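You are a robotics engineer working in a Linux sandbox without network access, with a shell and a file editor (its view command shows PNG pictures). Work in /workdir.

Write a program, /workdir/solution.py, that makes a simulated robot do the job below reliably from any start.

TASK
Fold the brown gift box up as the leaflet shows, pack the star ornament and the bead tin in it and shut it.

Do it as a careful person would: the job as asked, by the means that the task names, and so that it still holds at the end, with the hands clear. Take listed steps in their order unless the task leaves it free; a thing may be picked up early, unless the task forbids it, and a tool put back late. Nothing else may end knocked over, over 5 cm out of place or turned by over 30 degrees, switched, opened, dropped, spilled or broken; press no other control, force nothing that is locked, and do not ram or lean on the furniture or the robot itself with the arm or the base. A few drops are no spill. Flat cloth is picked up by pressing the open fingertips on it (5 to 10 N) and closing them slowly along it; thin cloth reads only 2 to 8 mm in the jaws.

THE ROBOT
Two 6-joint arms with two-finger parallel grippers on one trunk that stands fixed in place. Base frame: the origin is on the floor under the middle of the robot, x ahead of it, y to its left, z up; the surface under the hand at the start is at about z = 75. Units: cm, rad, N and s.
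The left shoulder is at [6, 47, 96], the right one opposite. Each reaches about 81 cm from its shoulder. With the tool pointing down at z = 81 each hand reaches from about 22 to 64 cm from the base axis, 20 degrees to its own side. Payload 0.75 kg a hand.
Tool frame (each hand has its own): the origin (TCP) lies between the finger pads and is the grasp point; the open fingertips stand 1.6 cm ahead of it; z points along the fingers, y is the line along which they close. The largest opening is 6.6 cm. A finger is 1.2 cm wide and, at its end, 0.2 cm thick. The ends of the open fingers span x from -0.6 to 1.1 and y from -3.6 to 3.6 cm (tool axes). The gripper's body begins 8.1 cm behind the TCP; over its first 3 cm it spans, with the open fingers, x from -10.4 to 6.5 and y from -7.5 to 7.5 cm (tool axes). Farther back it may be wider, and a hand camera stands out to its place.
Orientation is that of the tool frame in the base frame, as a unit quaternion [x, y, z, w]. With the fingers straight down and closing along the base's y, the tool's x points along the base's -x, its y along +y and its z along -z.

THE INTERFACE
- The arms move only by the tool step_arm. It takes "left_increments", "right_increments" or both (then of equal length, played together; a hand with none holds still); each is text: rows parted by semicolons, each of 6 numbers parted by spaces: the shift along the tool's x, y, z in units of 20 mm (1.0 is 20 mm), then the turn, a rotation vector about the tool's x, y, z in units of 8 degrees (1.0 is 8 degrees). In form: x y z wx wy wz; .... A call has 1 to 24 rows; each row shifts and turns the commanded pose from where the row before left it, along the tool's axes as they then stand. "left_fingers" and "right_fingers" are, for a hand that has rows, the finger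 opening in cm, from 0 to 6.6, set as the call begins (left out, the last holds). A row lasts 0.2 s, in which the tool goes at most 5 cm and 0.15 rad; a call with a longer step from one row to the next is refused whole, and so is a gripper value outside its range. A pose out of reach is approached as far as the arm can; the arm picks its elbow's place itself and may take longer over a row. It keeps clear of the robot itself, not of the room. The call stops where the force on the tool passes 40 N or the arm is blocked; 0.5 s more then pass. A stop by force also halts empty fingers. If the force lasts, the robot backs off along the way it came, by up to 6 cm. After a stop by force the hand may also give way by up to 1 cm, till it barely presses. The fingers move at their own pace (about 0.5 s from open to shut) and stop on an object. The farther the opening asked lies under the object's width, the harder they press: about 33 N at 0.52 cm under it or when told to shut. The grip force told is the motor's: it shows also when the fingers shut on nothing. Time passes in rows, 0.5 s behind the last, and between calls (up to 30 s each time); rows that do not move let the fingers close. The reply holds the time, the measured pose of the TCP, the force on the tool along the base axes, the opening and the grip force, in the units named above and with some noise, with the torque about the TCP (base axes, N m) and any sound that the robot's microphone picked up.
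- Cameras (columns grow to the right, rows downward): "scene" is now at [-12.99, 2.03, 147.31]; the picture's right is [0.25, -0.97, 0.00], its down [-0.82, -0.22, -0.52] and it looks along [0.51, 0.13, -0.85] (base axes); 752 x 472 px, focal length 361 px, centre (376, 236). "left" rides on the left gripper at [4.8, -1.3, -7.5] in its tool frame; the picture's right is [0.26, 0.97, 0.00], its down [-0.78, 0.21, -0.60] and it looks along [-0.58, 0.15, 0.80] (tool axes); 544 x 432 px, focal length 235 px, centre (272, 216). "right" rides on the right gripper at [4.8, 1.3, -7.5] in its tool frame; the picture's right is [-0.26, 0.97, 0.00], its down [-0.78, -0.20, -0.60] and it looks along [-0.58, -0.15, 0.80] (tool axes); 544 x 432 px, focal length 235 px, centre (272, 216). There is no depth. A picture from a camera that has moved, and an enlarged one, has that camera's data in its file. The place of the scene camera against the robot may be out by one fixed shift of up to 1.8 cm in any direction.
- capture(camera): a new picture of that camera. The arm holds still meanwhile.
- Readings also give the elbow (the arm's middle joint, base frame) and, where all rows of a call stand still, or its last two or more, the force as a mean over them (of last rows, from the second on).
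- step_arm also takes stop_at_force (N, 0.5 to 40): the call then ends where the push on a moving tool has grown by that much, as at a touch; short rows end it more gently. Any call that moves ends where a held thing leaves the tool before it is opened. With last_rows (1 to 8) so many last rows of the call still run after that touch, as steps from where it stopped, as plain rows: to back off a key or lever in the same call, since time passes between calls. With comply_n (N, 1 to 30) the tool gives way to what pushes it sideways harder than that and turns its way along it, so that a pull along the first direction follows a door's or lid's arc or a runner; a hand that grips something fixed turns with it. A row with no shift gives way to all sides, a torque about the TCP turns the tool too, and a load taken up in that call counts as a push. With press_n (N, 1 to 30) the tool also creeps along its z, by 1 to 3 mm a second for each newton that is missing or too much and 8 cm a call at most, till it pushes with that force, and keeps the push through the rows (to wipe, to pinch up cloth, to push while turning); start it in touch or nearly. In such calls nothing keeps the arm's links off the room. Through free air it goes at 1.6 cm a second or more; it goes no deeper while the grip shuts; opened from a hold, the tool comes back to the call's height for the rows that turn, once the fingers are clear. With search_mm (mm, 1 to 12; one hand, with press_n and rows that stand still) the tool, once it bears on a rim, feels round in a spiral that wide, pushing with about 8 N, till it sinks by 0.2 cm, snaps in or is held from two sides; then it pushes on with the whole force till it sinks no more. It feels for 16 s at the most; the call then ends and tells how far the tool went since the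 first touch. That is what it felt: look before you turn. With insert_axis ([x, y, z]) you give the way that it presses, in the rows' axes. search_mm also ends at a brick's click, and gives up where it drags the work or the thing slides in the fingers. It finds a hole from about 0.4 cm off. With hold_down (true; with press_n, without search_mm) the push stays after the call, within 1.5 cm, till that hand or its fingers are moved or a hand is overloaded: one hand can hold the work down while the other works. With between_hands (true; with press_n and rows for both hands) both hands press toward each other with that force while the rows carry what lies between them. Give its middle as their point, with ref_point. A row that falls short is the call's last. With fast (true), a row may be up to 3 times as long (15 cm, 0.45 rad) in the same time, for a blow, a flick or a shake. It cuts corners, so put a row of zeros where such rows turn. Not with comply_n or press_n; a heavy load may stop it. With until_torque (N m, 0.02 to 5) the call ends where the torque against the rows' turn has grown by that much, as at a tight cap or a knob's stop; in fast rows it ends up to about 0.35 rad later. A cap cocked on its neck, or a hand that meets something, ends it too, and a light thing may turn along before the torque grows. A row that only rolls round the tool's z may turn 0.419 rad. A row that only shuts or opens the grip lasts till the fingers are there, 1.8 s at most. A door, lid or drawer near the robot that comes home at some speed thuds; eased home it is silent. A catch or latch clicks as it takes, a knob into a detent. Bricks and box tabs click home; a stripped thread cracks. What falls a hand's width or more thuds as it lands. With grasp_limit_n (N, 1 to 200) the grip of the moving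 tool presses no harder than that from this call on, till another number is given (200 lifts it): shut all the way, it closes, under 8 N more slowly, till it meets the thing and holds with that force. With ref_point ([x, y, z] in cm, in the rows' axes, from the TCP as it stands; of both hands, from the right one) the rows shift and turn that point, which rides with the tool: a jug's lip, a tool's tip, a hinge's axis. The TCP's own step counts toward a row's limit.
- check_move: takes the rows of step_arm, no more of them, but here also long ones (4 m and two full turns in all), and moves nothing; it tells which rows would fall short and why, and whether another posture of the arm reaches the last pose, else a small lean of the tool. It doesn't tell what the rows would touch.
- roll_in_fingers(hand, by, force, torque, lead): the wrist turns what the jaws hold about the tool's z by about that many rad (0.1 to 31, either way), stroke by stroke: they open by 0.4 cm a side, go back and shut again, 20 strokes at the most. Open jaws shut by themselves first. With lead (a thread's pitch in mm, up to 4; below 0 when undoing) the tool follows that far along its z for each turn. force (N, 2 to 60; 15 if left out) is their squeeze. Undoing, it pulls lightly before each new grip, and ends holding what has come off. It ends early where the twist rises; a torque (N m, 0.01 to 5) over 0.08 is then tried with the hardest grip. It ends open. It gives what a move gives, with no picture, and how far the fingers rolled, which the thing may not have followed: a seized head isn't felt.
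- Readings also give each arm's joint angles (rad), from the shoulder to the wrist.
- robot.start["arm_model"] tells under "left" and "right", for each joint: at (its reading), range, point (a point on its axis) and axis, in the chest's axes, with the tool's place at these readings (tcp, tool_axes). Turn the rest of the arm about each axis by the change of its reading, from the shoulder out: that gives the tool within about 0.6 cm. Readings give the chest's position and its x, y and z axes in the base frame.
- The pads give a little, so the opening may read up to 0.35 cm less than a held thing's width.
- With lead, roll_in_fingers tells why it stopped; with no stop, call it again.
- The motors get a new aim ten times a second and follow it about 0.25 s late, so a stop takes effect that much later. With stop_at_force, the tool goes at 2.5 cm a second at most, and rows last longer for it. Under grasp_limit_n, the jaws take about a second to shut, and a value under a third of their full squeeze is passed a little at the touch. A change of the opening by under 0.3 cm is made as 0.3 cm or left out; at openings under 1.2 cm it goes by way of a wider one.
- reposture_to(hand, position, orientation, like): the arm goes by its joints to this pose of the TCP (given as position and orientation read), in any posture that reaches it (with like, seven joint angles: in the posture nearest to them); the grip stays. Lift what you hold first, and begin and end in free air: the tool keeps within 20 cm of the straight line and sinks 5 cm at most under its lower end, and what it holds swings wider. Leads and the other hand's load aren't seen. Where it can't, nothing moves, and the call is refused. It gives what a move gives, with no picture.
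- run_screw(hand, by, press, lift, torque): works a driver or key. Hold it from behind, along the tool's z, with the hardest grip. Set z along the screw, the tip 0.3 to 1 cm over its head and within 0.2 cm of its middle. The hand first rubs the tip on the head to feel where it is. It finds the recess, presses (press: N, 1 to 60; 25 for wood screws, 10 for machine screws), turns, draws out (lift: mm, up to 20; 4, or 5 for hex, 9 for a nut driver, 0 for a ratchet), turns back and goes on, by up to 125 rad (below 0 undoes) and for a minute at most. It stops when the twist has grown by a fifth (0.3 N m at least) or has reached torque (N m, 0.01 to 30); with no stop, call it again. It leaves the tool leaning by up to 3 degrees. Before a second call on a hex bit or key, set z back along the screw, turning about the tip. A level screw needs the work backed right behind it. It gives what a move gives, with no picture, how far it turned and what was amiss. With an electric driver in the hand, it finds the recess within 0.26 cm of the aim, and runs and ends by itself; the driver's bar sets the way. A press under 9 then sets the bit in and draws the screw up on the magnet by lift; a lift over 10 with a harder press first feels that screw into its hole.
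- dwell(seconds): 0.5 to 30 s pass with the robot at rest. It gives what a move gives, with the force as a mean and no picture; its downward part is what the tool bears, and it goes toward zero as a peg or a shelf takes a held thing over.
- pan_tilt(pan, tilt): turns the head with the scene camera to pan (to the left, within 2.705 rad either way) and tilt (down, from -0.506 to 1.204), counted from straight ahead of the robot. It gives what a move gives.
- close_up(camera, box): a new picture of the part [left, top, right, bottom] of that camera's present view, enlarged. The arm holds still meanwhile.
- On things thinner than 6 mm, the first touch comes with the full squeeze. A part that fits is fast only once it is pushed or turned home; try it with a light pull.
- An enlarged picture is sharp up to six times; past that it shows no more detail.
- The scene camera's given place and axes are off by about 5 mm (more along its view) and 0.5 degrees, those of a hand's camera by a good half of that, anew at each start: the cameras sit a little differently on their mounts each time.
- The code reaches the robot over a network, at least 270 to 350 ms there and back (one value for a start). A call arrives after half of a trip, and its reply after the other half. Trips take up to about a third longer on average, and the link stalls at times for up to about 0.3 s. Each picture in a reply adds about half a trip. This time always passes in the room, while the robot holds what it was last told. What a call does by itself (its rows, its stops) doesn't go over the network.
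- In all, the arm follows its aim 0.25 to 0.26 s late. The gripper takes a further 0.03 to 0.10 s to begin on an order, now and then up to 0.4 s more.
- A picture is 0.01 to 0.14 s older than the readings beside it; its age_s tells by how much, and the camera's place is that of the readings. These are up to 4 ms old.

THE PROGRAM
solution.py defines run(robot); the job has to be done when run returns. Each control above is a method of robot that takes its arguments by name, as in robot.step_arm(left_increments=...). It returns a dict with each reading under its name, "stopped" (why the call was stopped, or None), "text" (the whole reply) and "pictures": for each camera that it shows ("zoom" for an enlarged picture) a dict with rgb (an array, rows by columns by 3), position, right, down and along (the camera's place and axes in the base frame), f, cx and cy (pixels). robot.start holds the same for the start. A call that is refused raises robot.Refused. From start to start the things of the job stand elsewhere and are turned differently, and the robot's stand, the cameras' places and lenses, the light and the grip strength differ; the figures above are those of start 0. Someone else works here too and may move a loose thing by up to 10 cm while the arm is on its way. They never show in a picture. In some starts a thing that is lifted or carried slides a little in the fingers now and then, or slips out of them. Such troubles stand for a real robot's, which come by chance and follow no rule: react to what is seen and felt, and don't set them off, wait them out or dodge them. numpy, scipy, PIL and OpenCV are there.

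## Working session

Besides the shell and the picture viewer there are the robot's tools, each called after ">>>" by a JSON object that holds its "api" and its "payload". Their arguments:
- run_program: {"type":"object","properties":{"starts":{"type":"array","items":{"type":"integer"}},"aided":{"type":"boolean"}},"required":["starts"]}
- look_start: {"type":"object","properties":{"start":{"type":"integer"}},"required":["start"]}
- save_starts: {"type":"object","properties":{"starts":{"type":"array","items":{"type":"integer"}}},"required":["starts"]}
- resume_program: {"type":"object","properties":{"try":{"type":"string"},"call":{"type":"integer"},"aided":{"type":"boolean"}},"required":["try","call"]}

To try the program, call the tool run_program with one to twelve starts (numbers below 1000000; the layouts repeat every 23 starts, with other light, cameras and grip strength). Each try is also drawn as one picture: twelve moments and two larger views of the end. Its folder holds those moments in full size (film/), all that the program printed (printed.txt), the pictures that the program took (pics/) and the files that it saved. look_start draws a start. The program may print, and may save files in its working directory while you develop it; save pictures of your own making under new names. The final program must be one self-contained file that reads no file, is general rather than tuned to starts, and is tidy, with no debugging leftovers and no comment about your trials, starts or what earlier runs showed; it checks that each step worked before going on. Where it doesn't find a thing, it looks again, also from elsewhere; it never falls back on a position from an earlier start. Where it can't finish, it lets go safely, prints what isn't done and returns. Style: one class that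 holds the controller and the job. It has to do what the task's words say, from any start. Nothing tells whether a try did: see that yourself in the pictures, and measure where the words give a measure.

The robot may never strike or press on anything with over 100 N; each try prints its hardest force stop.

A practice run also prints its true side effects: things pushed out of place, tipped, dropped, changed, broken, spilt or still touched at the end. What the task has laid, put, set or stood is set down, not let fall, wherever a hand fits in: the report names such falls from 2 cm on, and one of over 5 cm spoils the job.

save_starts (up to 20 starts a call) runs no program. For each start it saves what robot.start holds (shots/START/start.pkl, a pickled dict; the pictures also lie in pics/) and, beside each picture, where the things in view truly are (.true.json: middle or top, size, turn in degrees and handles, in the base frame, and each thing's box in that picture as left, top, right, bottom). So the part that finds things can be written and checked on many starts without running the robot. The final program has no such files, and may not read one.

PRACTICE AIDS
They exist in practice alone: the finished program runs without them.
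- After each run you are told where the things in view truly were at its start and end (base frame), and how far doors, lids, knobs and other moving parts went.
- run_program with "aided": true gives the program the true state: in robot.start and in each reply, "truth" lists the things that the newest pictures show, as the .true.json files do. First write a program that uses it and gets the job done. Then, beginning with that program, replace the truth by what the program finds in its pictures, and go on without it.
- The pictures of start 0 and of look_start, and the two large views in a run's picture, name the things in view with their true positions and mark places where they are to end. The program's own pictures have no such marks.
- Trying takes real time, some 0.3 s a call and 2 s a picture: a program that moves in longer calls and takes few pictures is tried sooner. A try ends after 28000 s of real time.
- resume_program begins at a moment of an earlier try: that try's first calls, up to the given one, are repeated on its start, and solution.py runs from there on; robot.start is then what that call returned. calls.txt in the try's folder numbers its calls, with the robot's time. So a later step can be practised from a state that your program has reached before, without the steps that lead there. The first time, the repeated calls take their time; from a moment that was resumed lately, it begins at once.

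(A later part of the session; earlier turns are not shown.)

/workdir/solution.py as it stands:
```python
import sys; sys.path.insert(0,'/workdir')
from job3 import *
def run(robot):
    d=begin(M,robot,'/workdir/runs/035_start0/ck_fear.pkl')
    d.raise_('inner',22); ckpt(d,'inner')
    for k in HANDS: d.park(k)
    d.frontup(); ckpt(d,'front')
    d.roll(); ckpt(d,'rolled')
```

```bash
cd /workdir; cat prim.py dev.py job.py job2.py job3.py box.py
```

```text
from lib2 import *
DOWN=frame([0,0,-1],[0,1,0])
PARK={'left':[24,36,106],'right':[24,-36,106]}
# crease: centre point, outward dir, panel length, range along the crease
CREASE={'sideL':((7.65,0),(1,0),5.12,6),'sideR':((-7.65,0),(-1,0),5.12,6),'wingL':((7.18,-22.3),(1,0),4.44,2.5),'wingR':((-7.18,-22.3),(-1,0),4.44,2.5),
        'flap':((0,-28.5),(0,-1),4.17,4),'inner':((0,13.5),(0,1),5.32,1.2)}
class Site:
    def __init__(s,d,name,h,pos,phi,g):
        o,u,s.L,_=CREASE[name]; s.d,s.name,s.h,s.phi,s.g,s.pos=d,name,h,phi,g,pos
        s.span={'side':15.7,'wing':14,'flap':13.6,'inne':14.7}[name[:4]]; s.u=np.array([*u,0.]); s.c=np.cross(s.u,UP); s.o=np.array([*o,0.])+pos*s.c
        s.x=.9 if s.R(0)[2,0]<-.02 else -.15 if s.R(0)[2,0]>.02 else .38
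    def R(s,r): return rot(s.c,r)@rot(s.u,s.phi)@frame([0,0,-1],s.g*s.u)
    def tip(s,y): return [s.x,s.g*y,1.6]
    def at(s,a,z,r,y,F=0): return s.d.at(s.o+a*s.u+z*UP,s.R(r),s.tip(y),(0,0,-F))
    def where(s,y): p=s.d.tipB(s.h,s.tip(y))-s.o; return np.array([p@s.u,p[2]])
    def bent(s,t,r=1.): a=np.radians(t); return s.at(r*np.cos(np.pi-a),.15+r*np.sin(a),t-90,0) if False else s.at(r*np.cos(a),.15+r*np.sin(a),t-90,0)
class Job(Dev):
    def margin(s,h,poses):
        m=9; q0=None
        for w in poses:
            q,slack=s.ik(h,w[0],w[1]); wrist=w[0]-12*w[1][:,2]
            if q0 is not None and np.abs(q-q0).max()>3.3: m=min(m,-1)
            q0=q
            m=min(m,(slack-.5)/8,q[4]-.3,(q-arm.LIMITS[:,0]).min()-.04,(arm.LIMITS[:,1]-q).min()-.04,max(wrist[0]-26,wrist[2]-87.5)/8)
        return m
    def site(s,name,rho,hands=HANDS):
        best=None
        for h in hands:
            for g in (1,-1):
                for pos in np.linspace(-1,1,5)*CREASE[name][3]:
                    for phi in range(-25,26,5):
                        S=Site(s,name,h,pos,phi,g); m=s.margin(h,[S.at(-.5,.3,-3,-3.3),S.at(-.5,.8,rho,-3.3),S.at(0,9,0,0)])
                        cost=abs(phi)/20+abs(pos)/12+30*max(0,.1-m)+.3*abs(s.ik(h,*S.at(0,1,0,0)[:2])[0][5])
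                        if best is None or cost<best[0]: best=cost,m,S
        S=best[2]; print(name,'site',S.h,S.pos,S.phi,S.g,'margin %.2f'%best[1]); return S
    def travel(s,h,w,z=92,f=None):
        """joint-space transfer above height z"""
        p,R=s.goal(h); way=[]
        if p[2]<z-1:
            for k in (1,.6,.3):
                up=p+UP*(z-p[2])*k
                if s.margin(h,[(up,R)])>0: way.append((up,R)); p=up; break
        qa=s.ik(h,p,R)[0]; top=w[0]+UP*max(0,z-w[0][2])
        if s.margin(h,[(top,w[1])])<0: top=w[0]+UP*max(0,z-w[0][2])*.4
        qb=s.ik(h,top,w[1])[0]; n=int(np.ceil(np.linalg.norm(qb-qa)/.115))+1
        way+=[s.fk(h,qa+(qb-qa)*k/n) for k in range(1,n+1)]+[w]
        s.go(h,*way,f=f,free=True,step=4.4,turn=7.6)
    def park(s,h): s.travel(h,(np.array(PARK[h],float),DOWN))
    def pinch(s,S,rho,press=22,N=15,tilt=-2.4):
        h=S.h; L=S.L; t=np.radians(s.ang.get(S.name,0)); L=S.L*np.cos(t); w=min(6.6,L+1.2); a=-.55
        s.travel(h,S.at(a,3,tilt,-w/2),f=6.6); s.locate(h)
        s.settle(h,S.at(a,1.1,tilt,-w/2),f=w)
        s.go(h,S.at(a,.3,tilt,-w/2),S.at(a,.3,tilt,-w/2,press),step=.5)
        w2=L+.35; m=(w-w2)/2
        s.go(h,*[S.at(a+m,.3,tilt,-w2/2,press)]*6,*[S.at(a+m,.3+max(r,0)*.004,r,-w2/2,press) for r in np.linspace(tilt,rho,8)[1:]],f=0,grasp_limit_n=N)
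        s.rec('rolled',h)
        s.go(h,*[S.at(a+m,.8,rho,-w2/2)]*2,S.at(a,4,0,-3.3),f=6.6,free=True); s.rec('rest',h)
    def gather(s,S):
        h=S.h; s.locate(h); t=np.radians(s.ang[S.name]); ex=S.L*np.cos(t); ez=S.L*np.sin(t); w=ex+1.2
        s.settle(h,S.at(ex+.7,ez+.8,-2,w/2),f=w)
        s.go(h,S.at(ex+.7,.1,-2,w/2,3),S.at(ex+.7,.1,-2,w/2,3),step=.7)
        s.go(h,S.at(ex/2,.2,0,0,3),f=ex)
        s.grip(h,0,3,grasp_limit_n=200); top=S.L-ez+.1
        s.go(h,*[S.at(a*S.L/5.12,z*top,0,0) for z,a in ((.2,3),(.4,2.8),(.6,2.3),(.75,1.5),(.85,.5),(.9,0))],step=.5); s.rec('gathered',h)
        return S.where(0)[1]
    def crush(s,S,r,t1=135,t2=178):
        h=S.h
        s.go(h,*[S.bent(x,r) for x in np.linspace(90,t1,7)]); s.rec('bent',h)
        w=2.2; k=.0058*S.span/15.7
        def P(t,rho):
            a=np.radians(t); F=k*(.47*t+3)/r*100
            return S.at(r*np.cos(a)+.15*np.sin(a),.15+r*np.sin(a)-.15*np.cos(a),rho,w/2,F)
        s.go(h,P(t1+8,t1-90),f=w,step=9,turn=9); s.rec('opened',h)
        s.go(h,*[P(t,rho) for t,rho in zip(np.linspace(t1+8,155,4),np.linspace(t1-90,15,4))]); s.rec('over',h)
        s.go(h,*[P(t,rho) for t,rho in zip(np.linspace(155,t2,4),np.linspace(15,0,4))]); s.rec('flat',h)
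        s.go(h,*[S.at(r*np.cos(a)+.3,.5+r*np.sin(a),0,w/2) for a in np.radians([160,140,120])],S.at(1.5,6.5,0,w/2),free=True); s.rec('rest',h)
from prim import *
import os
class Count:
    def __init__(s,r,n=0): s._r=r; s.n=n; s.start=r.start; s.Refused=r.Refused
    def __getattr__(s,k):
        f=getattr(s._r,k)
        def g(**a): s.n+=1; return f(**a)
        return g
def begin(cls,robot,ck=None):
    d=cls(Count(robot))
    if ck:
        st=pickle.load(open(ck,'rb')); d.r.n=st.pop('calls'); d.__dict__.update(st)
    else:
        for k in HANDS: d.calib(k,robot.start['pictures'][k])
        d.angles(); d.setbox()
    return d
def ckpt(d,name):
    st={k:v for k,v in d.__dict__.items() if k not in ('r','log')}; st['last']={k:v for k,v in d.last.items() if k!='pictures'}; st['calls']=d.r.n
    pickle.dump(st,open(f'ck_{name}.pkl','wb')); print('CKPT',name,'call',d.r.n,'t',d.last['time_s'])
from dev import *
class J(Job):
    def carry(s,h,x,y,yaw,lift=.3):
        p,R=s.goal(h); A,a=s.B; N,n=BX.pose2(x,y,yaw); Q=N@A.T
        s.go(h,(p+UP*lift,R),(Q@(p-a)+n+UP*lift,Q@R),(Q@(p-a)+n,Q@R),step=1.5,turn=4); s.B=N,n
    def pinch(s,S,rho,press=20,tilt=-2.2,a=-.5):
        h=S.h; t=np.radians(s.ang.get(S.name,0)); L=S.L*np.cos(t); w=min(6.6,L+.5-a); a=L+.5-w
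        s.travel(h,S.at(a,3+S.L*np.sin(t),tilt,-w/2),f=6.6); s.locate(h)
        s.settle(h,S.at(a,1.1+S.L*np.sin(t),tilt,-w/2),f=w)
        s.go(h,S.at(a,.3,tilt,-w/2),S.at(a,.3,tilt,-w/2,press),step=.5)
        w2=w-.55; P=lambda r,F=press:S.at(a,.3+max(r,0)*.004,r,-w2/2,F)
        s.go(h,*[P(r) for r in np.r_[np.linspace(tilt,2,9),np.linspace(3,22,9),np.linspace(22,rho,6)[1:]]],f=0,grasp_limit_n=8 if t<.04 else 11); s.rec('rolled',h)
        w=min(6.6,max(s.opening(h)+.7,w)); s.go(h,S.at(a,.6,rho,-w/2),S.at(a,1.5,rho-8,-w/2),S.at(a,4,0,-w/2),f=w,free=True); s.rec('rest',h)
    def fold(s,name,hands,top,n,pose):
        for k in range(5):
            S=s.site(name,45,hands); h=S.h
            s.pinch(S,40)
            if s.ang[name]>13: break
        r=s.gather(S)-.15; print('r',r)
        if pose: s.carry(h,*pose)
        for k in range(n): s.go(h,*[S.bent(x,r) for x in np.r_[np.linspace(90,top,6),np.linspace(top,90,6)]])
        s.rec('bent',h)
        if pose: s.carry(h,*pose)
        s.go(h,S.at(.5,r,0,0),S.at(.6,8,0,0),f=3,free=True); s.rec('rest',h)
    def ear(s,name,h,e1,r=3.5,press=12,tilt=6):
        gx=1 if name[-1]=='L' else -1; gy=1 if name[0]=='f' else -1
        side=np.radians(s.ang['side'+name[-1]]); H=np.array([gx*(7.65+4*np.cos(side)),gy*7.82,0]); U=np.array([0,gy,0.]); V=np.array([-gx,0,0.])
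        E=lambda e:H+r*(U*np.cos(np.radians(e))+V*np.sin(np.radians(e)))
        A=E(s.ang[name]-16); T=E(e1); c=unit(T-A); P=A+6.6*c; w=max(1.2,np.linalg.norm(P-T)+.5)
        best=None
        for g in (1,-1):
            R=rot(np.cross(UP,c),tilt)@frame([0,0,-1],g*c)
            pose=lambda z,o,F=0,R=R,g=g:s.at(P+UP*z,R,[.38,g*o/2,1.6],(0,0,-F))
            m=s.margin(h,[pose(.3,6.6),pose(7,6.6),pose(.3,w)]); q=s.ik(h,*pose(.3,6.6)[:2])[0]
            if best is None or min(m,.2)-.05*abs(q[5])>best[0]: best=min(m,.2)-.05*abs(q[5]),pose,m
        pose=best[1]; print(name,'A',A,'P',P,'w',w,'margin',best[2])
        s.travel(h,pose(7,6.6),f=6.6,z=86); s.locate(h)
        s.settle(h,pose(1.2,6.6)); s.go(h,pose(.3,6.6),pose(.3,6.6,press),step=.6); s.rec('down',h)
        s.go(h,pose(.3,6.6,press),pose(.3,w,press),f=w,step=1,wait=1); s.rec('shut',h)
        s.go(h,pose(.3,6.6,press),f=6.6,step=1.5)
        s.go(h,pose(.6,6.6),pose(7,6.6),free=True); s.rec('rest',h)
from job import *
import itertools
BODY=np.array([(0,y,-9.6,2) for y in (-6,-3,0,3,6)]+[(4.8,0,-7.7,2),(-4,0,-10.5,2.6),(-8,0,-10.5,2.6),(0,0,-13,3),(0,0,-16.5,3.3),(0,0,-20,3.5),(.3,0,-6,2.2),(.3,0,-3,1.4),(.3,0,0,.8)],float)
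TIP=np.array([.38,0,1.6])
def balls(h,w):
    p,R=w[:2]; out=np.c_[BODY[:,:3]@R.T+p,BODY[:,3]]; e=arm.fk(h,arm.ik(h,p,R)[0],True)[2][2]
    return np.vstack([out,[(*(out[10,:3]+(e-out[10,:3])*f),3.8) for f in (.2,.4,.6,.8,1)]])
def gap(A,B): return (np.linalg.norm(A[:,None,:3]-B[None,:,:3],axis=2)-A[:,None,3]-B[None,:,3]).min()
def other(h): return 'left' if h=='right' else 'right'
from vk import ikv
def marginv(h,p,R):
    q,slack=ikv(h,p,R); c=p[...,None,:]+BODY[:,:3]@np.swapaxes(R,-1,-2)
    stand=(np.hypot(np.maximum(c[...,0]-19,0),np.maximum(c[...,2]-84.5,0))-BODY[:,3]).min(-1); low=(c[...,:11,2]-BODY[:11,3]).min(-1)-75.5
    m=np.minimum.reduce([(slack-.5)/8,q[...,4]-.3,(q-arm.LIMITS[:,0]).min(-1)-.04,(arm.LIMITS[:,1]-q).min(-1)-.04,stand/8,low/8]).min(-1)
    return np.where(np.abs(np.diff(q,axis=-2)).max((-1,-2))>3.3,-1,m) if p.shape[-2]>1 else m
class K(J):
    def margin(s,h,P): return float(marginv(h,np.array([w[0] for w in P])-s.cal(h)[1],np.array([w[1] for w in P])))
    def on(s,name,ang,P,z,g,F=(0,0,0),tool=None):
        a={**s.ang,**ang}; R,t=BX.frames(s.B,a)[name]
        Q=(R if tool is None else BX.frames(s.B,{**a,**tool})[name][0])@frame([*z,0],[0,0,g])
        return R@[*P,.15]+t-Q@TIP,Q,np.array(F,float)
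    def overside(s,name,pose=None,top=141,press=16,r=3.2,hold=4):
        gx=1 if name[-1]=='L' else -1; best=None; a0=s.ang[name]
        for h,g,pos,phi in itertools.product(HANDS,(1,-1),(-5,0,5),range(-35,36,7)):
            z=(-gx*np.cos(np.radians(phi)),np.sin(np.radians(phi)))
            f=lambda a,r=r,F=0,g=g,pos=pos,z=z:s.on(name,{name:a},(gx*(7.65+r),pos),z,g,(0,0,-F),{name:min(a,133)})
            m=s.margin(h,[f(a0,7)]+[f(a) for a in np.linspace(a0,top,9)]); cost=abs(phi)/20+abs(pos)/12+30*max(0,.12-m)+.3*abs(s.ik(h,*f(90)[:2])[0][5])
            if best is None or cost<best[0]: best=cost,m,h,f,(g,pos,phi)
        _,m,h,f,info=best; print(name,h,m,info)
        s.clear(h); s.travel(h,f(a0,8),f=3,z=88); s.locate(h); a0=s.ang[name]
        s.settle(h,f(a0,5.8)); s.go(h,f(a0),step=1.5); s.grip(h,0,3,grasp_limit_n=200)
        s.go(h,*[f(a) for a in np.linspace(a0,130,7)],f(top,F=press)); s.r.dwell(seconds=hold); s.rec('top',h)
        s.go(h,*[f(a) for a in np.linspace(130,82,7)])
        if pose: s.carry(h,*pose)
        s.go(h,f(82),f(82),f(82,8),f=2.5,free=True); s.rec('rest',h)
    def holder(s,h,avoid,spots,F=8):
        best=None
        for x,y in spots:
            p=s.W([x,y,.3]); d=unit((arm.SH[h]-p)*[1,1,0])
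            for lean,turn,yaw in itertools.product((0,15,30,40),(-40,0,40),range(0,360,90)):
                if lean==0 and turn: continue
                e=rot(UP,turn)@d; R=rot(np.cross(UP,e),lean)@frame(-UP,rot(UP,yaw)@e); w=(p-R@TIP,R)
                m=s.margin(h,[w,(w[0]+4*UP,R)])
                if m<0: continue
                b=balls(h,w); low=(b[:11,2]-b[:11,3]).min()-75
                cost=lean/40+30*max(0,.15-m)+.2*abs(s.ik(h,*w)[0][5])+max(0,4-gap(b,avoid))+max(0,4-low)
                if best is None or cost<best[0]: best=cost,w,(x,y,lean,turn,yaw,m,gap(b,avoid),low)
        print('holder',h,np.array(best[2])); p,R=best[1]
        s.travel(h,(p+4*UP,R),f=0,z=88); s.locate(h)
        s.go(h,(p+.6*UP,R),(p,R),(p,R,(0,0,-F)),step=1.2)
    def earplan(s,name,top,r=3.2,depth=2.2,hands=HANDS):
        gx=1 if name[-1]=='L' else -1; gy=1 if name[0]=='f' else -1; best=None; side='side'+name[-1]
        for h,g,psi in itertools.product(hands,(1,-1),(0,8,16)):
            z=(-gx*np.cos(np.radians(psi)),gy*np.sin(np.radians(psi)))
            f=lambda e,d=depth,g=g,z=z,sa=None:s.on(name,{name:e,side:sa or s.ang[side]},(gx*(12.55-d),gy*(7.82+r)),z,g)
            P=[f(s.ang[name],-2)]+[f(e) for e in np.linspace(s.ang[name],top,6)]+[f(85,-2)]; m=s.margin(h,P)
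            q6=np.array([s.ik(h,*w[:2])[0][5] for w in P])
            if np.abs(np.diff(q6)).max()>2.5: m=-1
            cost=psi/30+30*max(0,.15-m)+.1*np.abs(q6).max()
            if best is None or cost<best[0]: best=cost,m,h,f,np.vstack([balls(h,w) for w in P]),(g,psi)
        print(name,best[1:3],best[5]); return best[2:5]
    def ear2(s,name,h,f,top,hold=4):
        s.travel(h,f(s.ang[name],-3),f=2.5,z=86); s.locate(h); e0=s.ang[name]
        s.settle(h,f(e0,-.7)); s.go(h,f(e0),step=1.5); s.grip(h,0,3,grasp_limit_n=200); s.rec('held',h)
        s.go(h,*[f(e) for e in np.linspace(e0,top,12)]); s.r.dwell(seconds=hold); s.rec('top',h)
        s.go(h,*[f(e) for e in np.linspace(top,86,6)]); s.go(h,f(86),f(86),f(86,-3),f=2.5,free=True); s.rec('rest',h)
    def lift(s,h,dz=5,f=None): p,R=s.goal(h); s.go(h,(p,R),(p+dz*UP,R),f=f,free=True)
    def side(s,name,hands,pose):
        for k in range(5):
            S=s.site(name,45,hands); h=S.h; s.clear(h)
            s.pinch(S,40)
            if s.ang[name]>13: break
        r=s.gather(S)-.15; print('r',r)
        if pose: s.carry(h,*pose)
        s.go(h,S.at(.9,r,0,0),S.at(.9,r,0,0),S.at(.9,r,0,0),S.at(1.2,8,0,0),f=5,free=True); s.rec('rest',h)
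    def clear(s,h):
        o=other(h)
        if np.linalg.norm(s.goal(o)[0]-PARK[o])>5: s.park(o)
    def side(s,name,pose,after,top=141,press=16):
        def over(S,r,t,F=0): a=np.radians(t); return S.at(r*np.cos(a),.15+r*np.sin(a),min(t,133)-90,0,F)
        for k in range(5):
            best=None; B=s.B
            for h,g,pos,phi in itertools.product(HANDS,(1,-1),(-6,-3,0,3,6),range(-25,26,5)):
                S=Site(s,name,h,pos,phi,g); s.B=B; m=s.margin(h,[S.at(-.5,.3,-3,-2.8),S.at(-.5,.3,20,-2.8),S.at(-.5,.8,40,-2.8),S.at(0,7,0,0)])
                if m<0: continue
                s.B=BX.pose2(*pose); m=min(m,s.margin(h,[over(S,3.4,t) for t in np.linspace(82,top,7)])); s.B=BX.pose2(*after); m=min(m,s.margin(h,[over(S,3.4,82),over(S,8,82)]))
                cost=abs(phi)/20+abs(pos)/12+30*max(0,.12-m)+.3*abs(s.ik(h,*S.at(0,1,0,0)[:2])[0][5])
                if best is None or cost<best[0]: best=cost,m,S
            s.B=B; S=best[2]; h=S.h; print(name,'site',S.h,S.pos,S.phi,S.g,'margin %.2f'%best[1]); s.clear(h)
            s.pinch(S,40)
            if s.ang[name]>13: break
        r=s.gather(S)-.15; print('r',r); s.carry(h,*pose)
        s.go(h,*[over(S,r,t) for t in np.linspace(90,130,6)],over(S,r,top,press)); s.r.dwell(seconds=4); s.rec('top',h)
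        s.go(h,*[over(S,r,t) for t in np.linspace(130,82,7)]); s.carry(h,*after)
        s.go(h,over(S,r,82),over(S,r,82),over(S,8,82),f=2.5,free=True); s.rec('rest',h)
    def pinch(s,S,rho,press=20,tilt=-2.2,a=-.5):
        h=S.h; t=np.radians(s.ang.get(S.name,0)); L=S.L*np.cos(t); w=min(6.6,L+.5-a); a=L+.5-w
        s.travel(h,S.at(a,3+S.L*np.sin(t),tilt,-w/2),f=6.6,z=84); s.locate(h)
        s.settle(h,S.at(a,1.1+S.L*np.sin(t),tilt,-w/2),f=w)
        if t>.1: press=15
        s.go(h,S.at(a,.3,tilt,-w/2),S.at(a,.3,tilt,-w/2,press),step=.5)
        w2=w-.55; P=lambda r,F=press:S.at(a,.3+max(r,0)*.004,r,-w2/2,F)
        s.go(h,*[P(r) for r in np.r_[np.linspace(tilt,2,9),np.linspace(3,22,9),np.linspace(22,rho,6)[1:]]],f=0,grasp_limit_n=8 if t<.04 else 11); s.r.dwell(seconds=1.5); s.rec('rolled',h)
        w=min(6.6,max(s.opening(h)+.7,w)); s.go(h,S.at(a,.6,rho,-w/2),S.at(a,1.5,rho-8,-w/2),S.at(a,4,0,-w/2),f=w,free=True); s.rec('rest',h)
    def gather(s,S):
        h=S.h; s.locate(h); t=np.radians(s.ang[S.name]); ex=S.L*np.cos(t); ez=S.L*np.sin(t); w=ex+1.1
        s.settle(h,S.at(-.4,ez+.8,0,-w/2),f=w)
        s.go(h,S.at(-.4,.3,0,-w/2),S.at(-.4,.3,0,-w/2,6),step=.7)
        s.go(h,S.at(-.2,.3,0,-ex/2,6),f=0,grasp_limit_n=10,wait=3)
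        P=[S.at(S.L*np.cos(a)-ez/np.tan(a)/2,.25+(S.L*np.sin(a)-ez)*.9,0,0) for a in np.linspace(t,np.pi/2,9)]
        s.go(h,*P,f=0,grasp_limit_n=20,step=.5,wait=2); s.grip(h,0,2,grasp_limit_n=200); s.rec('gathered',h)
        return S.where(0)[1]
    def side(s,name,pose,after,top=141,press=16):
        def over(S,r,t,F=0): a=np.radians(t); return S.at(r*np.cos(a),.15+r*np.sin(a),min(t,133)-90,0,F)
        for k in range(7):
            best=None; B=s.B
            for h,g,pos,phi in itertools.product(HANDS,(1,-1),(-6,-3,0,3,6),range(-25,26,5)):
                S=Site(s,name,h,pos,phi,g); s.B=B; m=s.margin(h,[S.at(-.5,.3,-3,-2.8),S.at(-.5,.3,20,-2.8),S.at(-.5,.8,40,-2.8),S.at(0,7,0,0)])
                if m<0: continue
                s.B=BX.pose2(*pose); m=min(m,s.margin(h,[over(S,3.,t) for t in np.linspace(82,top,7)])); s.B=BX.pose2(*after); m=min(m,s.margin(h,[over(S,3.4,82),over(S,8,82)]))
                cost=abs(phi)/20+abs(pos)/12+30*max(0,.12-m)+.3*abs(s.ik(h,*S.at(0,1,0,0)[:2])[0][5])+(0 if k==0 or (h,g)==was else 1)
                if best is None or cost<best[0]: best=cost,m,S
            s.B=B; S=best[2]; h=S.h; print(name,'site',S.h,S.pos,S.phi,S.g,'margin %.2f'%best[1]); s.clear(h)
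            if s.ang[name]<22: was=S.h,S.g; s.pinch(S,40); continue
            s.travel(h,S.at(2,6,0,0),f=6.6,z=80); r=s.gather(S)-.15; print('r',r)
            if s.opening(h)>.1: break
            s.lift(h,f=6.6)
        s.carry(h,*pose)
        s.go(h,*[over(S,r,t) for t in np.linspace(90,130,6)],over(S,r,top,press)); s.r.dwell(seconds=4); s.rec('top',h)
        s.go(h,*[over(S,r,t) for t in np.linspace(130,82,7)]); s.carry(h,*after)
        s.go(h,over(S,r,82),over(S,r,82),over(S,8,82),f=2.5,free=True); s.rec('rest',h)
from job2 import *
class M(K):
    def absorb(s):
        a=super().absorb(); return a
    def tot(s,name): return s.ang['top']+s.ang['inner']+s.ang['front'] if name=='inner' else s.ang[name]
    def raise_(s,name,goal,hands=HANDS,rho=40):
        for k in range(5):
            if s.tot(name)>goal: return True
            S=s.site(name,rho,hands); s.clear(S.h); keep=s.ang[name]; s.ang[name]=s.tot(name); s.pinch(S,rho)
    def wall(s,c,r,x=0,z=0.):
        R,t=BX.frames((np.eye(3),np.zeros(3)),dict(front=c[0],top=c[1],inner=c[2]))['inner']; return R@[x,13.94+r,z]+t
    def frontup(s,h='left',r=3.2):
        c0=[s.ang[k] for k in ('front','top','inner')]; best=None
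        for g,phi,x in itertools.product((1,-1),range(-30,31,10),(-1,0,1)):
            f=lambda c,r=r,F=(0,0,0),g=g,phi=phi,x=x:s.at(s.wall(c,r,x,.15),rot([1,0,0],max(sum(c),45)-90)@rot([0,1,0],phi)@frame(-UP,[0,g,0]),TIP,F)
            C=[(a,b,b) for a,b in ((0,22.5),(20,15),(40,10),(60,5),(75,2),(90,0))]
            m=s.margin(h,[f(c0,8),f(c0)]+[f(c) for c in C]); cost=abs(phi)/20+abs(x)/5+30*max(0,.12-m)+.3*abs(s.ik(h,*f(c0)[:2])[0][5])
            if best is None or cost<best[0]: best=cost,m,f,(g,phi,x)
        _,m,f,info=best; print('frontup',m,info)
        s.holder(other(h),np.vstack([balls(h,f(c)) for c in C]),[(0,-11),(0,-16),(0,-22)],12)
        s.travel(h,f(c0,8),f=2.2,z=86); s.locate(h)
        s.settle(h,f(c0,5.8)); s.go(h,f(c0),step=1.5); s.grip(h,0,3,grasp_limit_n=200); s.rec('held',h)
        s.go(h,*[f(c,F=np.array([0,-np.sin(np.radians(c[0])),np.cos(np.radians(c[0]))])*c[0]/20) for c in C],step=1); s.r.dwell(seconds=3); s.rec('top',h)
        s.go(h,f((70,5,5)),f((52,8,8)),step=1); s.go(h,f((52,8,8)),f((52,8,8)),f((52,8,8),8),f=2.5,free=True); s.rec('rest',h)
    def roll(s,h='left',r=3.9):
        c0=[s.ang[k] for k in ('front','top','inner')]; best=None
        steps=[(c0,42,6.2,0,0),((70,12,12),35,6.2,2,0),((88,25,25),30,6.2,3,0),((90,36,36),27,6.2,3.5,1),((90,46,46),25,None,4,3),((90,55,55),20,None,4,3),((90,63,63),14,None,4,3),((90,71,71),8,None,4,3),((90,79,79),3,None,4,2),((90,90,90),0,None,4,0)]
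        for g,phi,x in itertools.product((1,-1),range(-30,31,10),(-3,0,3)):
            def f(c,lean,w,Fy=0,Fz=0,off=(0,0,0),g=g,phi=phi,x=x):
                P=s.wall(c,r,x)+off
                if w is None: w=(8.3-P[1])/np.cos(np.radians(lean))
                return s.at(P,rot([1,0,0],-lean)@rot([0,1,0],phi)@frame(-UP,[0,g,0]),TIP-[0,g*w/2,0],(0,-Fy,-Fz)),w
            P=[f(*k)[0] for k in steps]; m=s.margin(h,P); cost=abs(phi)/20+abs(x)/5+30*max(0,.12-m)+.3*abs(s.ik(h,*P[0][:2])[0][5])
            if best is None or cost<best[0]: best=cost,m,f,(g,phi,x)
        _,m,f,info=best; print('roll',m,info)
        s.travel(h,f(c0,42,6.2,off=(0,4,3))[0],f=6.2,z=88); s.locate(h)
        s.settle(h,f(c0,42,6.2,off=(0,1.5,-.5))[0])
        for k in steps[1:]:
            w,o=f(*k); s.go(h,w,f=o,step=1,turn=4,grasp_limit_n=200); s.rec('%s %.1f'%(k[0],o),h)
        s.grip(h,0,3); s.rec('shut',h)
        s.go(h,f(*steps[-1][:3])[0],f=2.5,wait=2); s.lift(h,6); s.rec('rest',h)
import numpy as np, cv2
from kin import rodr
from scipy.spatial.transform import Rotation as Rot
T=0.3
def _panels():
    P={}
    def add(n,parent,pt,axis,poly,bound):
        P[n]=dict(parent=parent,pt=np.array([*pt,T/2]),axis=np.array([*axis,0.]),poly=np.array(poly,float),bound=bound)
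    # bound = indices of edges that are creases
    add('base',None,(0,0),(1,0),[(7.65,-8.15),(7.65,8.15),(-7.65,8.15),(-7.65,-8.15)],(0,1,2,3))
    add('front','base',(0,8.15),(1,0),[(-7.65,8.15),(7.65,8.15),(7.8,8.6),(7.8,13.26),(-7.8,13.26),(-7.8,8.6)],(0,3))
    add('top','front',(0,13.26),(1,0),[(-7.35,13.26),(7.35,13.26),(7.35,13.94),(-7.35,13.94)],(0,2))
    add('inner','top',(0,13.94),(1,0),[(-7.35,13.94),(7.35,13.94),(7.1,18.82),(5.85,18.82),(5.7,19.12),(2.55,19.12),(2.4,18.82),(-2.4,18.82),(-2.55,19.12),(-5.7,19.12),(-5.85,18.82),(-7.1,18.82)],(0,))
    add('back','base',(0,-8.15),(-1,0),[(7.65,-8.15),(-7.65,-8.15),(-7.65,-13.26),(7.65,-13.26)],(0,2))
    add('lid','back',(0,-13.26),(-1,0),[(7.25,-13.26),(-7.25,-13.26),(-7.25,-28.5),(7.25,-28.5)],(0,1,2,3))
    add('flap','lid',(0,-28.5),(-1,0),[(6.8,-28.5),(-6.8,-28.5),(-5.6,-32.67),(5.6,-32.67)],(0,))
    for k,g in (('L',1),('R',-1)):
        m=lambda L:[(g*x,y) for x,y in L]
        add('side'+k,'base',(g*7.65,0),(0,-g),m([(7.65,7.83),(7.65,-7.83),(12.77,-7.83),(12.77,7.83)]),(0,1,3))
        add('fear'+k,'side'+k,(g*10,7.82),(1,0),m([(7.93,7.82),(12.55,7.82),(12.55,11.9),(11.5,13.83),(7.93,13.83)]),(0,))
        add('bear'+k,'side'+k,(g*10,-7.82),(-1,0),m([(7.93,-7.82),(12.55,-7.82),(12.55,-11.6),(11.55,-13.52),(7.93,-13.52)]),(0,))
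        add('wing'+k,'lid',(g*7.18,-20),(0,-g),m([(7.18,-27.8),(7.18,-13.8),(8.2,-13.96),(9.35,-14.95),(10.55,-16.5),(11.62,-18.45),(11.62,-26.07)]),(0,))
    for p in P.values():
        a=p['poly']; b=np.roll(a,-1,0); p['sgn']=np.sign(np.sum(a[:,0]*b[:,1]-a[:,1]*b[:,0]))
    return P
PANELS=_panels()
SLOTS=[np.array([(g*2.35,7.33),(g*6.0,7.33),(g*6.0,7.79),(g*2.35,7.79)]) for g in (1,-1)]
def frames(pose,ang):
    """pose (R,t) of B; returns panel->(R,t) taking flat coords to world"""
    F={}
    for n,p in PANELS.items():
        if p['parent'] is None: F[n]=pose; continue
        R,t=F[p['parent']]; Q=rodr(p['axis'],np.radians(ang.get(n,0.)))
        F[n]=(R@Q,t+R@(p['pt']-Q@p['pt']))
    return F
def pose2(x,y,yaw,z=75.): return rodr([0,0,1],np.radians(yaw)),np.array([x,y,z],float)
def _samples(step=.35):
    S={}
    for n,p in PANELS.items():
        rows=[]
        loops=[(p['poly'],p['sgn'],p['bound'])]
        if n=='base': loops+=[(s,-np.sign(s[0,0]),()) for s in SLOTS]
        for a,sg,bound in loops:
            for i in range(len(a)):
                if i in bound: continue
                u,v=a[i],a[(i+1)%len(a)]; L=np.linalg.norm(v-u); d=(v-u)/L; k=max(1,int(L/step))
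                for f in (np.arange(k)+.5)/k: rows.append([*(u+(v-u)*f),*d,sg*d[1],-sg*d[0]])
        S[n]=np.array(rows).reshape(-1,6)
    return S
SAMPLES=_samples()
def proj(c,P):
    d=P-c['position']; z=d@c['along']; z=np.maximum(z,.1)
    return np.stack([c['cx']-.5+c['f']*(d@c['right'])/z,c['cy']-.5+c['f']*(d@c['down'])/z],-1)
def inpoly(poly,q):
    a=poly[:,None,:]; b=np.roll(poly,-1,0)[:,None,:]
    cr=((a[...,1]>q[:,1])!=(b[...,1]>q[:,1]))&(q[:,0]<(b[...,0]-a[...,0])*(q[:,1]-a[...,1])/(b[...,1]-a[...,1]+1e-12)+a[...,0])
    return cr.sum(0)%2==1
def hits(F,eye,P,skip=None):
    """for rays eye->P: (hidden before P, card behind P)"""
    hid=np.zeros(len(P),bool); beh=hid.copy()
    for n,(R,t) in F.items():
        if n==skip: continue
        e=(eye-t)@R; q=(P-t)@R; z=T if e[2]>0 else 0.
        dz=q[:,2]-e[2]; s=(z-e[2])/np.where(np.abs(dz)<1e-9,1e-9,dz)
        ins=inpoly(PANELS[n]['poly'],(e+(q-e)*s[:,None])[:,:2])&(s>0)
        gap=(s-1)*np.linalg.norm(q-e,axis=1)
        hid|=ins&(gap<-.1); beh|=ins&(gap>.1)
    return hid,beh
def edge_points(F,c,names=None):
    """visible outline points of each panel's camera-facing face: name-> (local pts, local dirs, local normals, dark(edge face visible), card behind)"""
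    out={}
    eye=c['position']
    for n in names or PANELS:
        S=SAMPLES[n]
        if not len(S): continue
        R,t=F[n]; e=(eye-t)@R
        L=np.c_[S[:,:2],np.full(len(S),T if e[2]>T/2 else 0.)]; W=L@R.T+t
        hid,beh=hits(F,eye,W,n)
        v=e-L; v/=np.linalg.norm(v,axis=1)[:,None]
        dark=(v[:,:2]*S[:,4:6]).sum(1)
        ok=~hid&((W-eye)@c['along']>2)&(np.abs(v[:,2])>.08)
        z=np.zeros(ok.sum())
        out[n]=(L[ok],np.c_[S[ok,2:4],z],np.c_[S[ok,4:6],z],dark[ok],beh[ok])
    return out
def moved(c,x,about):
    Q=Rot.from_rotvec(np.radians(x[3:6])).as_matrix(); d=dict(c)
    d['position']=about+x[:3]+Q@(c['position']-about)
    for k in ('right','down','along'): d[k]=Q@c[k]
    return d
def samp(im,uv): return cv2.remap(im,uv[...,0].astype('f'),uv[...,1].astype('f'),cv2.INTER_LINEAR,borderMode=cv2.BORDER_REPLICATE)
def prep(c):
    if 'log' not in c:
        im=cv2.GaussianBlur(c['rgb'].astype('f'),(0,0),.7); c['log']=np.log(im+8)
        c['card']=((im[...,0]>im[...,1]*1.04)&(im[...,0]>im[...,2]*1.2)&(im[...,0]>45)).astype('f')
    return c
def match(F,c,reach,names=None):
    """-> list of (name, local pts, image normal, measured uv, weight)"""
    H,Wd=c['rgb'].shape[:2]; out=[]
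    offs=np.arange(-reach-2,reach+2.01,.5)
    for n,(L,D,N,dark,beh) in edge_points(F,c,names).items():
        if not len(L): continue
        R,t=F[n]; uv=proj(c,L@R.T+t); d=proj(c,(L+.05*D)@R.T+t)-uv; o=proj(c,(L+.05*N)@R.T+t)-uv
        nn=np.c_[d[:,1],-d[:,0]]; nn/=np.linalg.norm(nn,axis=1)[:,None]+1e-12; nn*=np.sign((nn*o).sum(1))[:,None]
        ok=(uv[:,0]>3)&(uv[:,1]>3)&(uv[:,0]<Wd-4)&(uv[:,1]<H-4)
        if not ok.any(): continue
        L,uv,nn=L[ok],uv[ok],nn[ok]
        G=uv[:,None]+nn[:,None]*offs[None,:,None]
        pr=samp(c['log'],G)[...,0]; cd=samp(c['card'],G)
        if 'mask' in c: cd=cd*(samp(c['mask'],G)<.01)
        pr=np.exp(pr)
        g=(pr[:,2:-6]-pr[:,6:-2])/pr[:,:-8]*cd[:,:-8]; oo=offs[4:-4]
        k=np.argmax(g*(1-.3*np.abs(oo)/reach),1); i=np.arange(len(k)); kk=np.clip(k,1,len(oo)-2)
        a,b,e=g[i,kk-1],g[i,kk],g[i,kk+1]; sub=np.clip(.5*(a-e)/np.minimum(a-2*b+e,-1e-6),-1,1)
        good=(g[i,k]>.15)&(k==kk)
        out.append((n,L[good],nn[good],(uv+nn*(oo[kk]+.5*sub)[:,None])[good],len(L)))
    return out
def draw(F,c,scale=1):
    im=cv2.resize(c['rgb'],None,fx=scale,fy=scale).copy()
    for n,(L,*_) in edge_points(F,c).items():
        R,t=F[n]
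        for u in (proj(c,L@R.T+t)+.5)*scale-.5:
            if np.abs(u).max()<5000: cv2.circle(im,(int(round(u[0])),int(round(u[1]))),1,(255,0,255),-1)
    return im
from scipy.optimize import least_squares
def fit_cam(F,c,about,x0=None,sig=(.6,.6,.6,3,3,3),reaches=(30,20,12,8,5,3,3)):
    prep(c); x0=np.zeros(6) if x0 is None else np.array(x0,float); x=x0.copy(); sig=np.array(sig)
    for reach in reaches:
        M=match(F,moved(c,x,about),reach)
        W=np.vstack([L@F[n][0].T+F[n][1] for n,L,*_ in M]); N=np.vstack([m[2] for m in M]); U=np.vstack([m[3] for m in M])
        res=lambda x:((proj(moved(c,x,about),W)-U)*N).sum(1)
        for it in range(3):
            r=res(x); J=np.stack([(res(x+1e-3*e)-r)/1e-3 for e in np.eye(6)],1)
            w=1/(1+(r/max(.6,reach/4))**2)/ 4
            Hs=J.T@(J*w[:,None])+np.diag(1/sig**2)
            x=x-np.linalg.solve(Hs,J.T@(w*r)+(x-x0)/sig**2)
    r=res(x)
    return x,dict(n=len(r),tot=sum(m[4] for m in M),inl=int((np.abs(r)<1).sum()),med=round(float(np.median(np.abs(r))),2),sd=np.round(np.sqrt(np.diag(np.linalg.inv(Hs))),2))
```

```bash
cd /workdir; ls start0/pics pics runs/036_start0 runs/035_start0 | head -120; cat tools/out.sh tools/mk.py; grep CKPT runs/035_start0/printed.txt; cat shots/0/pics/*scene*.true.json | head -c 5000
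```

```text
pics:

runs/035_start0:
calls.txt
ck_bear.pkl
ck_fear.pkl
ck_sideR.pkl
ck_sides.pkl
film
film.png
moves.pkl
pics
printed.txt
r01.pkl
r01.png
r02.pkl
r02.png
r03.pkl
r03.png
r04.pkl
r04.png
r05.pkl
r05.png
r06.pkl
r06.png
r07.pkl
r07.png
r08.pkl
r08.png
r09.pkl
r09.png
r10.pkl
r10.png
r11.pkl
r11.png
r12.pkl
r12.png
r13.pkl
r13.png
r14.pkl
r14.png
r15.pkl
r15.png
r16.pkl
r16.png
r17.pkl
r17.png
r18.pkl
r18.png
r19.pkl
r19.png
r20.pkl
r20.png
r21.pkl
r21.png
r22.pkl
r22.png
r23.pkl
r23.png
r24.pkl
r24.png
r25.pkl
r25.png
r26.pkl
r26.png
solution.py

runs/036_start0:
calls.txt
ck_front.pkl
ck_inner.pkl
ck_rolled.pkl
film
film.png
moves.pkl
pics
printed.txt
r27.pkl
r27.png
r28.pkl
r28.png
r29.pkl
r29.png
r30.pkl
r30.png
r31.pkl
r31.png
r32.pkl
r32.png
r33.pkl
r33.png
r34.pkl
r34.png
r35.pkl
r35.png
r36.pkl
r36.png
r37.pkl
r37.png
r38.pkl
r38.png
r39.pkl
r39.png
r40.pkl
r40.png
r41.pkl
r41.png
r42.pkl
r42.png
r43.pkl
r43.png
r44.pkl
r44.png
r45.pkl
r45.png
r46.pkl
r46.png
solution.py

start0/pics:
#!/bin/bash
R=$(ls -d /workdir/runs/* | tail -1); echo $R; cut -c1-${1:-220} $R/printed.txt
import sys,os; sys.path.insert(0,'/workdir')
import tools.mock as MK, lib2, pickle, runpy, re
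ck=re.search(r"'(/workdir/runs/.*?pkl)'",open('/workdir/solution.py').read())[1]; st=pickle.load(open(ck,'rb'))
r=MK.Robot(0); r.now.update(st['last'])
for h in lib2.HANDS: r.now[h+'_position']=st['cmd'][h][0].tolist(); r.now[h+'_orientation']=lib2.Rot.from_matrix(st['cmd'][h][1]).as_quat().tolist()
lib2.Dev.locate=lambda s,*a,**k:None
def rec(s,tag,h):
    f=sys._getframe(1); fn=f.f_code.co_name; f=f.f_locals; name=f['S'].name if 'S' in f else f.get('name')
    if fn=='frontup' and tag=='rest': s.ang.update(front=51,top=8,inner=8)
    elif name=='inner': s.ang.update(top=14,inner=14)
    elif name and tag in ('rolled','gathered','top'): s.ang[name]={'rolled':25,'gathered':51,'top':82}[tag]
lib2.Dev.rec=rec; os.makedirs('/tmp/mock',exist_ok=True); os.chdir('/tmp/mock')
runpy.run_path('/workdir/solution.py')['run'](r); print('time',r.t)
CKPT sideR call 51 t 107.0
CKPT sides call 90 t 186.4
CKPT bear call 125 t 264.1
CKPT fear call 161 t 339.4
{"time_s": 0.0, "things": [{"name": "brown gift box", "centre": [42.7, -3.7, 75.1], "size": [15.3, 16.3, 0.3], "yaw": 168.0, "tilt": 0, "foot_top_z": [75.0, 75.3], "box": [411, 177, 496, 247]}, {"name": "star ornament", "centre": [35.1, 19.8, 76.4], "size": [5.5, 5.2, 1.7], "yaw": -58.0, "tilt": 0, "foot_top_z": [75.6, 77.3], "box": [342, 201, 364, 222]}, {"name": "brown gift box inside", "top": [42.7, -3.9, 75.3], "size": [12.6, 12.6], "yaw": 168.0}, {"name": "bead tin", "centre": [43.7, 23.2, 76.4], "size": [4.8, 4.8, 1.7], "yaw": -68.0, "tilt": 0, "foot_top_z": [75.6, 77.3], "box": [340, 173, 359, 191]}, {"name": "brown gift box right back ear", "centre": [30.6, -12.1, 75.1], "handles": [[30.5, -14.3, 75.1]], "moves": "turns", "axis": [-0.98, 0.21, 0.0], "pivot": [31.1, -9.3, 75.1], "now": 0.0, "shut_open": [90.0, 0.0], "box": [468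, 248, 499, 271]}, {"name": "ornament board", "centre": [39.5, 21.5, 75.3], "size": [8.0, 18.0, 0.6], "yaw": -68.0, "tilt": 0, "foot_top_z": [75.0, 75.6], "box": [333, 170, 371, 231]}, {"name": "brown gift box right side", "centre": [32.7, -1.6, 75.1], "moves": "turns", "axis": [0.21, 0.98, 0.0], "pivot": [35.3, -2.2, 75.1], "now": -0.0, "shut_open": [90.0, 0.0], "box": [403, 221, 475, 265]}, {"name": "brown gift box right front ear", "centre": [35.0, 8.9, 75.1], "handles": [[35.9, 11.0, 75.1]], "moves": "turns", "axis": [0.98, -0.21, 0.0], "pivot": [34.3, 6.0, 75.1], "now": -0.0, "shut_open": [90.0, 0.0], "box": [382, 213, 411, 237]}, {"name": "brown gift box back wall", "centre": [40.5, -14.2, 75.1], "moves": "turns", "axis": [-0.98, 0.21, 0.0], "pivot": [41.1, -11.7, 75.1], "now": -0.0, "shut_open": [90.0, 0.0], "box": [476, 199, 516, 256]}, {"name": "brown gift box inner wall", "centre": [46.1, 12.4, 75.1], "handles": [[46.5, 14.0, 75.1]], "moves": "turns", "axis": [0.98, -0.21, 0.0], "pivot": [45.6, 9.9, 75.1], "now": 0.0, "shut_open": [90.0, 0.0], "box": [372, 164, 413, 212]}, {"name": "brown gift box right lid wing", "centre": [29.4, -22.6, 75.1], "handles": [[27.7, -23.5, 75.1]], "moves": "turns", "axis": [0.21, 0.98, 0.0], "pivot": [31.4, -22.7, 75.1], "now": 0.0, "shut_open": [90.0, 0.0], "box": [501, 255, 564, 294]}, {"name": "brown gift box wall top", "centre": [45.5, 9.6, 75.1], "moves": "turns", "axis": [0.98, -0.21, 0.0], "pivot": [45.5, 9.2, 75.1], "now": -0.0, "shut_open": [90.0, 0.0], "box": [390, 170, 416, 212]}, {"name": "brown gift box front wall", "centre": [44.9, 6.8, 75.1], "moves": "turns", "axis": [0.98, -0.21, 0.0], "pivot": [44.4, 4.3, 75.1], "now": -0.0, "shut_open": [90.0, 0.0], "box": [391, 170, 434, 221]}, {"name": "folded yellow t-shirt",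 "centre": [40.0, 41.5, 78.1], "size": [18.9, 22.9, 2.1], "yaw": -89.0, "tilt": 0, "foot_top_z": [77.1, 79.2], "box": [227, 142, 321, 216]}, {"name": "brown gift box lid", "centre": [38.4, -24.2, 75.1], "moves": "turns", "axis": [-0.98, 0.21, 0.0], "pivot": [40.0, -16.7, 75.1], "now": 0.0, "shut_open": [90.0, 0.0], "box": [499, 208, 581, 282]}, {"name": "folded red t-shirt", "centre": [41.0, 41.9, 76.0], "size": [18.9, 22.9, 2.1], "yaw": -91.0, "tilt": 0, "foot_top_z": [74.8, 77.2], "box": [228, 161, 321, 219]}]}
```

View /workdir/start0/pics/000_scene.png

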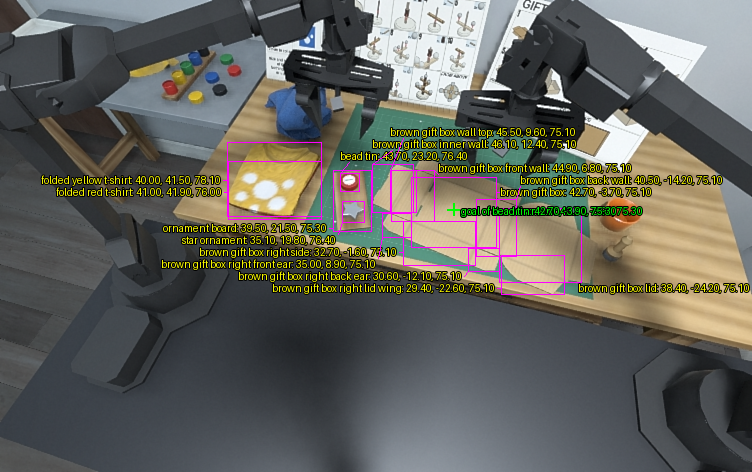

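```bash
cd /workdir; cut -c1-260 runs/036_start0/printed.txt
```

```text
inner site right 0.0 -15 1 margin 0.09
TEXT ['stopped in row 23 (right hand): the held thing left the tool; the commanded pose is now the measured one']
rolled box [35.0, -8.4, 75.2] -163.0 0 {'top': 7.5, 'fearL': 80.6, 'fearR': 84.4, 'sideL': 65.3, 'sideR': 79.0, 'bearL': 82.0, 'bearR': 84.5} op 4.99 3.4 miss [-0.  0. -0.]
rest box [34.7, -8.5, 75.1] -162.0 0 {'top': 7.5, 'fearL': 80.6, 'fearR': 84.4, 'sideL': 65.3, 'sideR': 74.6, 'bearL': 82.0, 'bearR': 84.5} op 6.32 0.1 miss [-0.13  0.04  0.39]
inner site right 0.0 -10 1 margin 0.11
rolled box [34.5, -9.7, 75.2] -161.0 0 {'inner': 26.6, 'top': 23.4, 'fearL': 80.6, 'fearR': 96.6, 'sideL': 65.3, 'sideR': 73.8, 'bearR': 84.4, 'bearL': 81.9} op 4.56 8.2 miss [-1.18 -0.26 -0.36]
rest box [34.5, -11.0, 75.2] -161.0 0 {'inner': 8.8, 'top': 6.6, 'fearL': 80.5, 'fearR': 84.4, 'sideL': 65.3, 'sideR': 73.1, 'bearL': 81.9, 'bearR': 84.4} op 6.28 0.0 miss [-0.53 -0.14 -0.06]
inner site right 0.0 0 1 margin 0.14
rolled box [34.4, -11.9, 75.2] -160.0 0 {'inner': 39.7, 'top': 19.7, 'fearL': 80.4, 'fearR': 84.1, 'sideL': 65.4, 'sideR': 73.1, 'bearR': 84.2, 'bearL': 81.8} op 4.33 8.6 miss [-0.76 -0.17 -0.53]
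rest box [34.5, -12.6, 75.2] -159.0 0 {'inner': 17.2, 'top': 6.5, 'fearL': 80.3, 'fearR': 84.0, 'sideL': 65.4, 'sideR': 73.1, 'bearR': 84.2, 'bearL': 81.7} op 6.12 0.1 miss [-0.31 -0.14  0.13]
CKPT inner call 196 t 408.4
frontup 0.12317606331077524 (1, 20, -1)
holder right [  0.   -11.     0.     0.   270.     0.45   7.71   7.6 ]
held box [34.4, -12.6, 75.2] -159.0 0 {'inner': 31.4, 'top': 8.0, 'bearR': 84.2, 'bearL': 81.7, 'fearR': 83.9, 'fearL': 80.3, 'sideR': 73.1, 'sideL': 65.4} op 0.23 33.2 miss [ 0.01 -0.68  0.59]
top box [34.5, -12.8, 75.1] -159.0 0 {'top': 3.6, 'bearR': 84.2, 'bearL': 81.7, 'front': 87.1, 'fearR': 88.6, 'fearL': 88.3, 'sideR': 73.1, 'sideL': 65.4} op 0.2 33.1 miss [ 0.05 -0.14 -0.36]
rest box [34.5, -12.8, 75.1] -159.0 0 {'bearR': 84.2, 'bearL': 81.7, 'inner': 11.6, 'top': 8.8, 'front': 47.5, 'fearR': 84.3, 'fearL': 80.9, 'sideR': 73.1, 'sideL': 65.4} op 2.5 0.0 miss [-0.32  0.1  -0.51]
CKPT front call 216 t 447.6
roll 0.040087901210186905 (1, 10, 0)
(70, 12, 12) 6.2 box [34.5, -12.8, 75.2] -159.0 1 {'inner': 13.7, 'top': 11.2, 'bearR': 84.2, 'bearL': 81.7, 'front': 69.6, 'fearL': 80.9, 'fearR': 84.2, 'sideR': 73.1, 'sideL': 65.4} op 6.16 0.1 miss [ 0.1   0.1  -0.24]
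(88, 25, 25) 6.2 box [34.5, -12.8, 75.3] -159.0 1 {'top': 16.8, 'inner': 20.6, 'front': 94.6, 'bearR': 84.2, 'bearL': 81.7, 'fearL': 104.1, 'fearR': 105.7, 'sideL': 66.4, 'sideR': 73.1} op 6.16 0.0 miss [ 0.23  0.08 -0.18]
(90, 36, 36) 6.2 box [34.5, -12.8, 75.1] -159.0 0 {'top': 26.8, 'inner': 31.7, 'front': 98.6, 'bearR': 84.2, 'fearL': 118.8, 'bearL': 81.7, 'fearR': 125.9, 'sideL': 69.2, 'sideR': 71.9} op 6.16 0.0 miss [ 0.25  0.   -0.2 ]
(90, 46, 46) 5.0 box [34.6, -13.0, 75.1] -159.0 0 {'top': 31.3, 'inner': 34.5, 'front': 99.8, 'bearL': 81.7, 'fearL': 125.0, 'bearR': 84.2, 'fearR': 130.5, 'sideL': 71.6, 'sideR': 71.0} op 4.88 0.0 miss [ 0.33 -0.15  0.63]
(90, 55, 55) 4.7 box [34.7, -13.2, 75.1] -159.0 0 {'top': 34.9, 'inner': 34.8, 'front': 99.9, 'bearL': 81.7, 'fearL': 129.2, 'bearR': 84.2, 'fearR': 131.0, 'sideL': 72.7, 'sideR': 71.4} op 4.64 0.1 miss [ 0.39 -0.46  1.66]
(90, 63, 63) 4.1 box [34.8, -13.3, 75.1] -159.0 0 {'top': 37.0, 'inner': 35.7, 'front': 99.5, 'bearL': 81.7, 'bearR': 84.2, 'fearL': 131.8, 'fearR': 133.8, 'sideL': 73.2, 'sideR': 72.1} op 3.98 0.1 miss [ 0.39 -0.93  2.58]
(90, 71, 71) 3.3 box [34.8, -13.3, 75.1] -159.0 0 {'inner': 40.1, 'top': 34.4, 'front': 100.0, 'bearL': 81.7, 'bearR': 84.2, 'fearL': 134.2, 'fearR': 136.2, 'sideL': 73.8, 'sideR': 72.7} op 3.67 10.1 miss [ 0.36 -1.29  3.26]
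(90, 79, 79) 2.4 box [34.8, -13.3, 75.1] -159.0 0 {'top': 40.6, 'inner': 30.7, 'front': 106.5, 'bearL': 81.7, 'bearR': 84.2, 'fearL': 149.8, 'fearR': 149.8, 'sideL': 66.8, 'sideR': 66.8} op 2.5 1.6 miss [ 0.38 -1.86  3.53]
(90, 90, 90) 1.0 box [34.8, -13.3, 75.1] -159.0 0 {'top': 47.9, 'inner': 26.4, 'front': 108.6, 'bearL': 81.7, 'bearR': 84.2, 'fearL': 154.5, 'fearR': 154.5, 'sideL': 63.6, 'sideR': 63.6} op 1.13 6.1 miss [ 0.39 -2.17  3.76]
shut box [34.8, -13.3, 75.1] -159.0 0 {'top': 51.0, 'inner': 16.4, 'front': 109.7, 'bearL': 81.7, 'bearR': 84.2, 'fearL': 150.8, 'fearR': 150.9, 'sideL': 61.8, 'sideR': 61.8} op 0.0 23.4 miss [ 0.38 -2.1   3.78]
rest box [34.8, -13.3, 75.1] -159.0 0 {'inner': 19.0, 'top': 54.3, 'front': 76.6, 'bearL': 81.7, 'bearR': 84.1, 'fearL': 98.4, 'fearR': 98.2, 'sideL': 62.6, 'sideR': 63.1} op 2.5 0.1 miss [ 0.27 -0.07 -0.34]
CKPT rolled call 244 t 479.0
```

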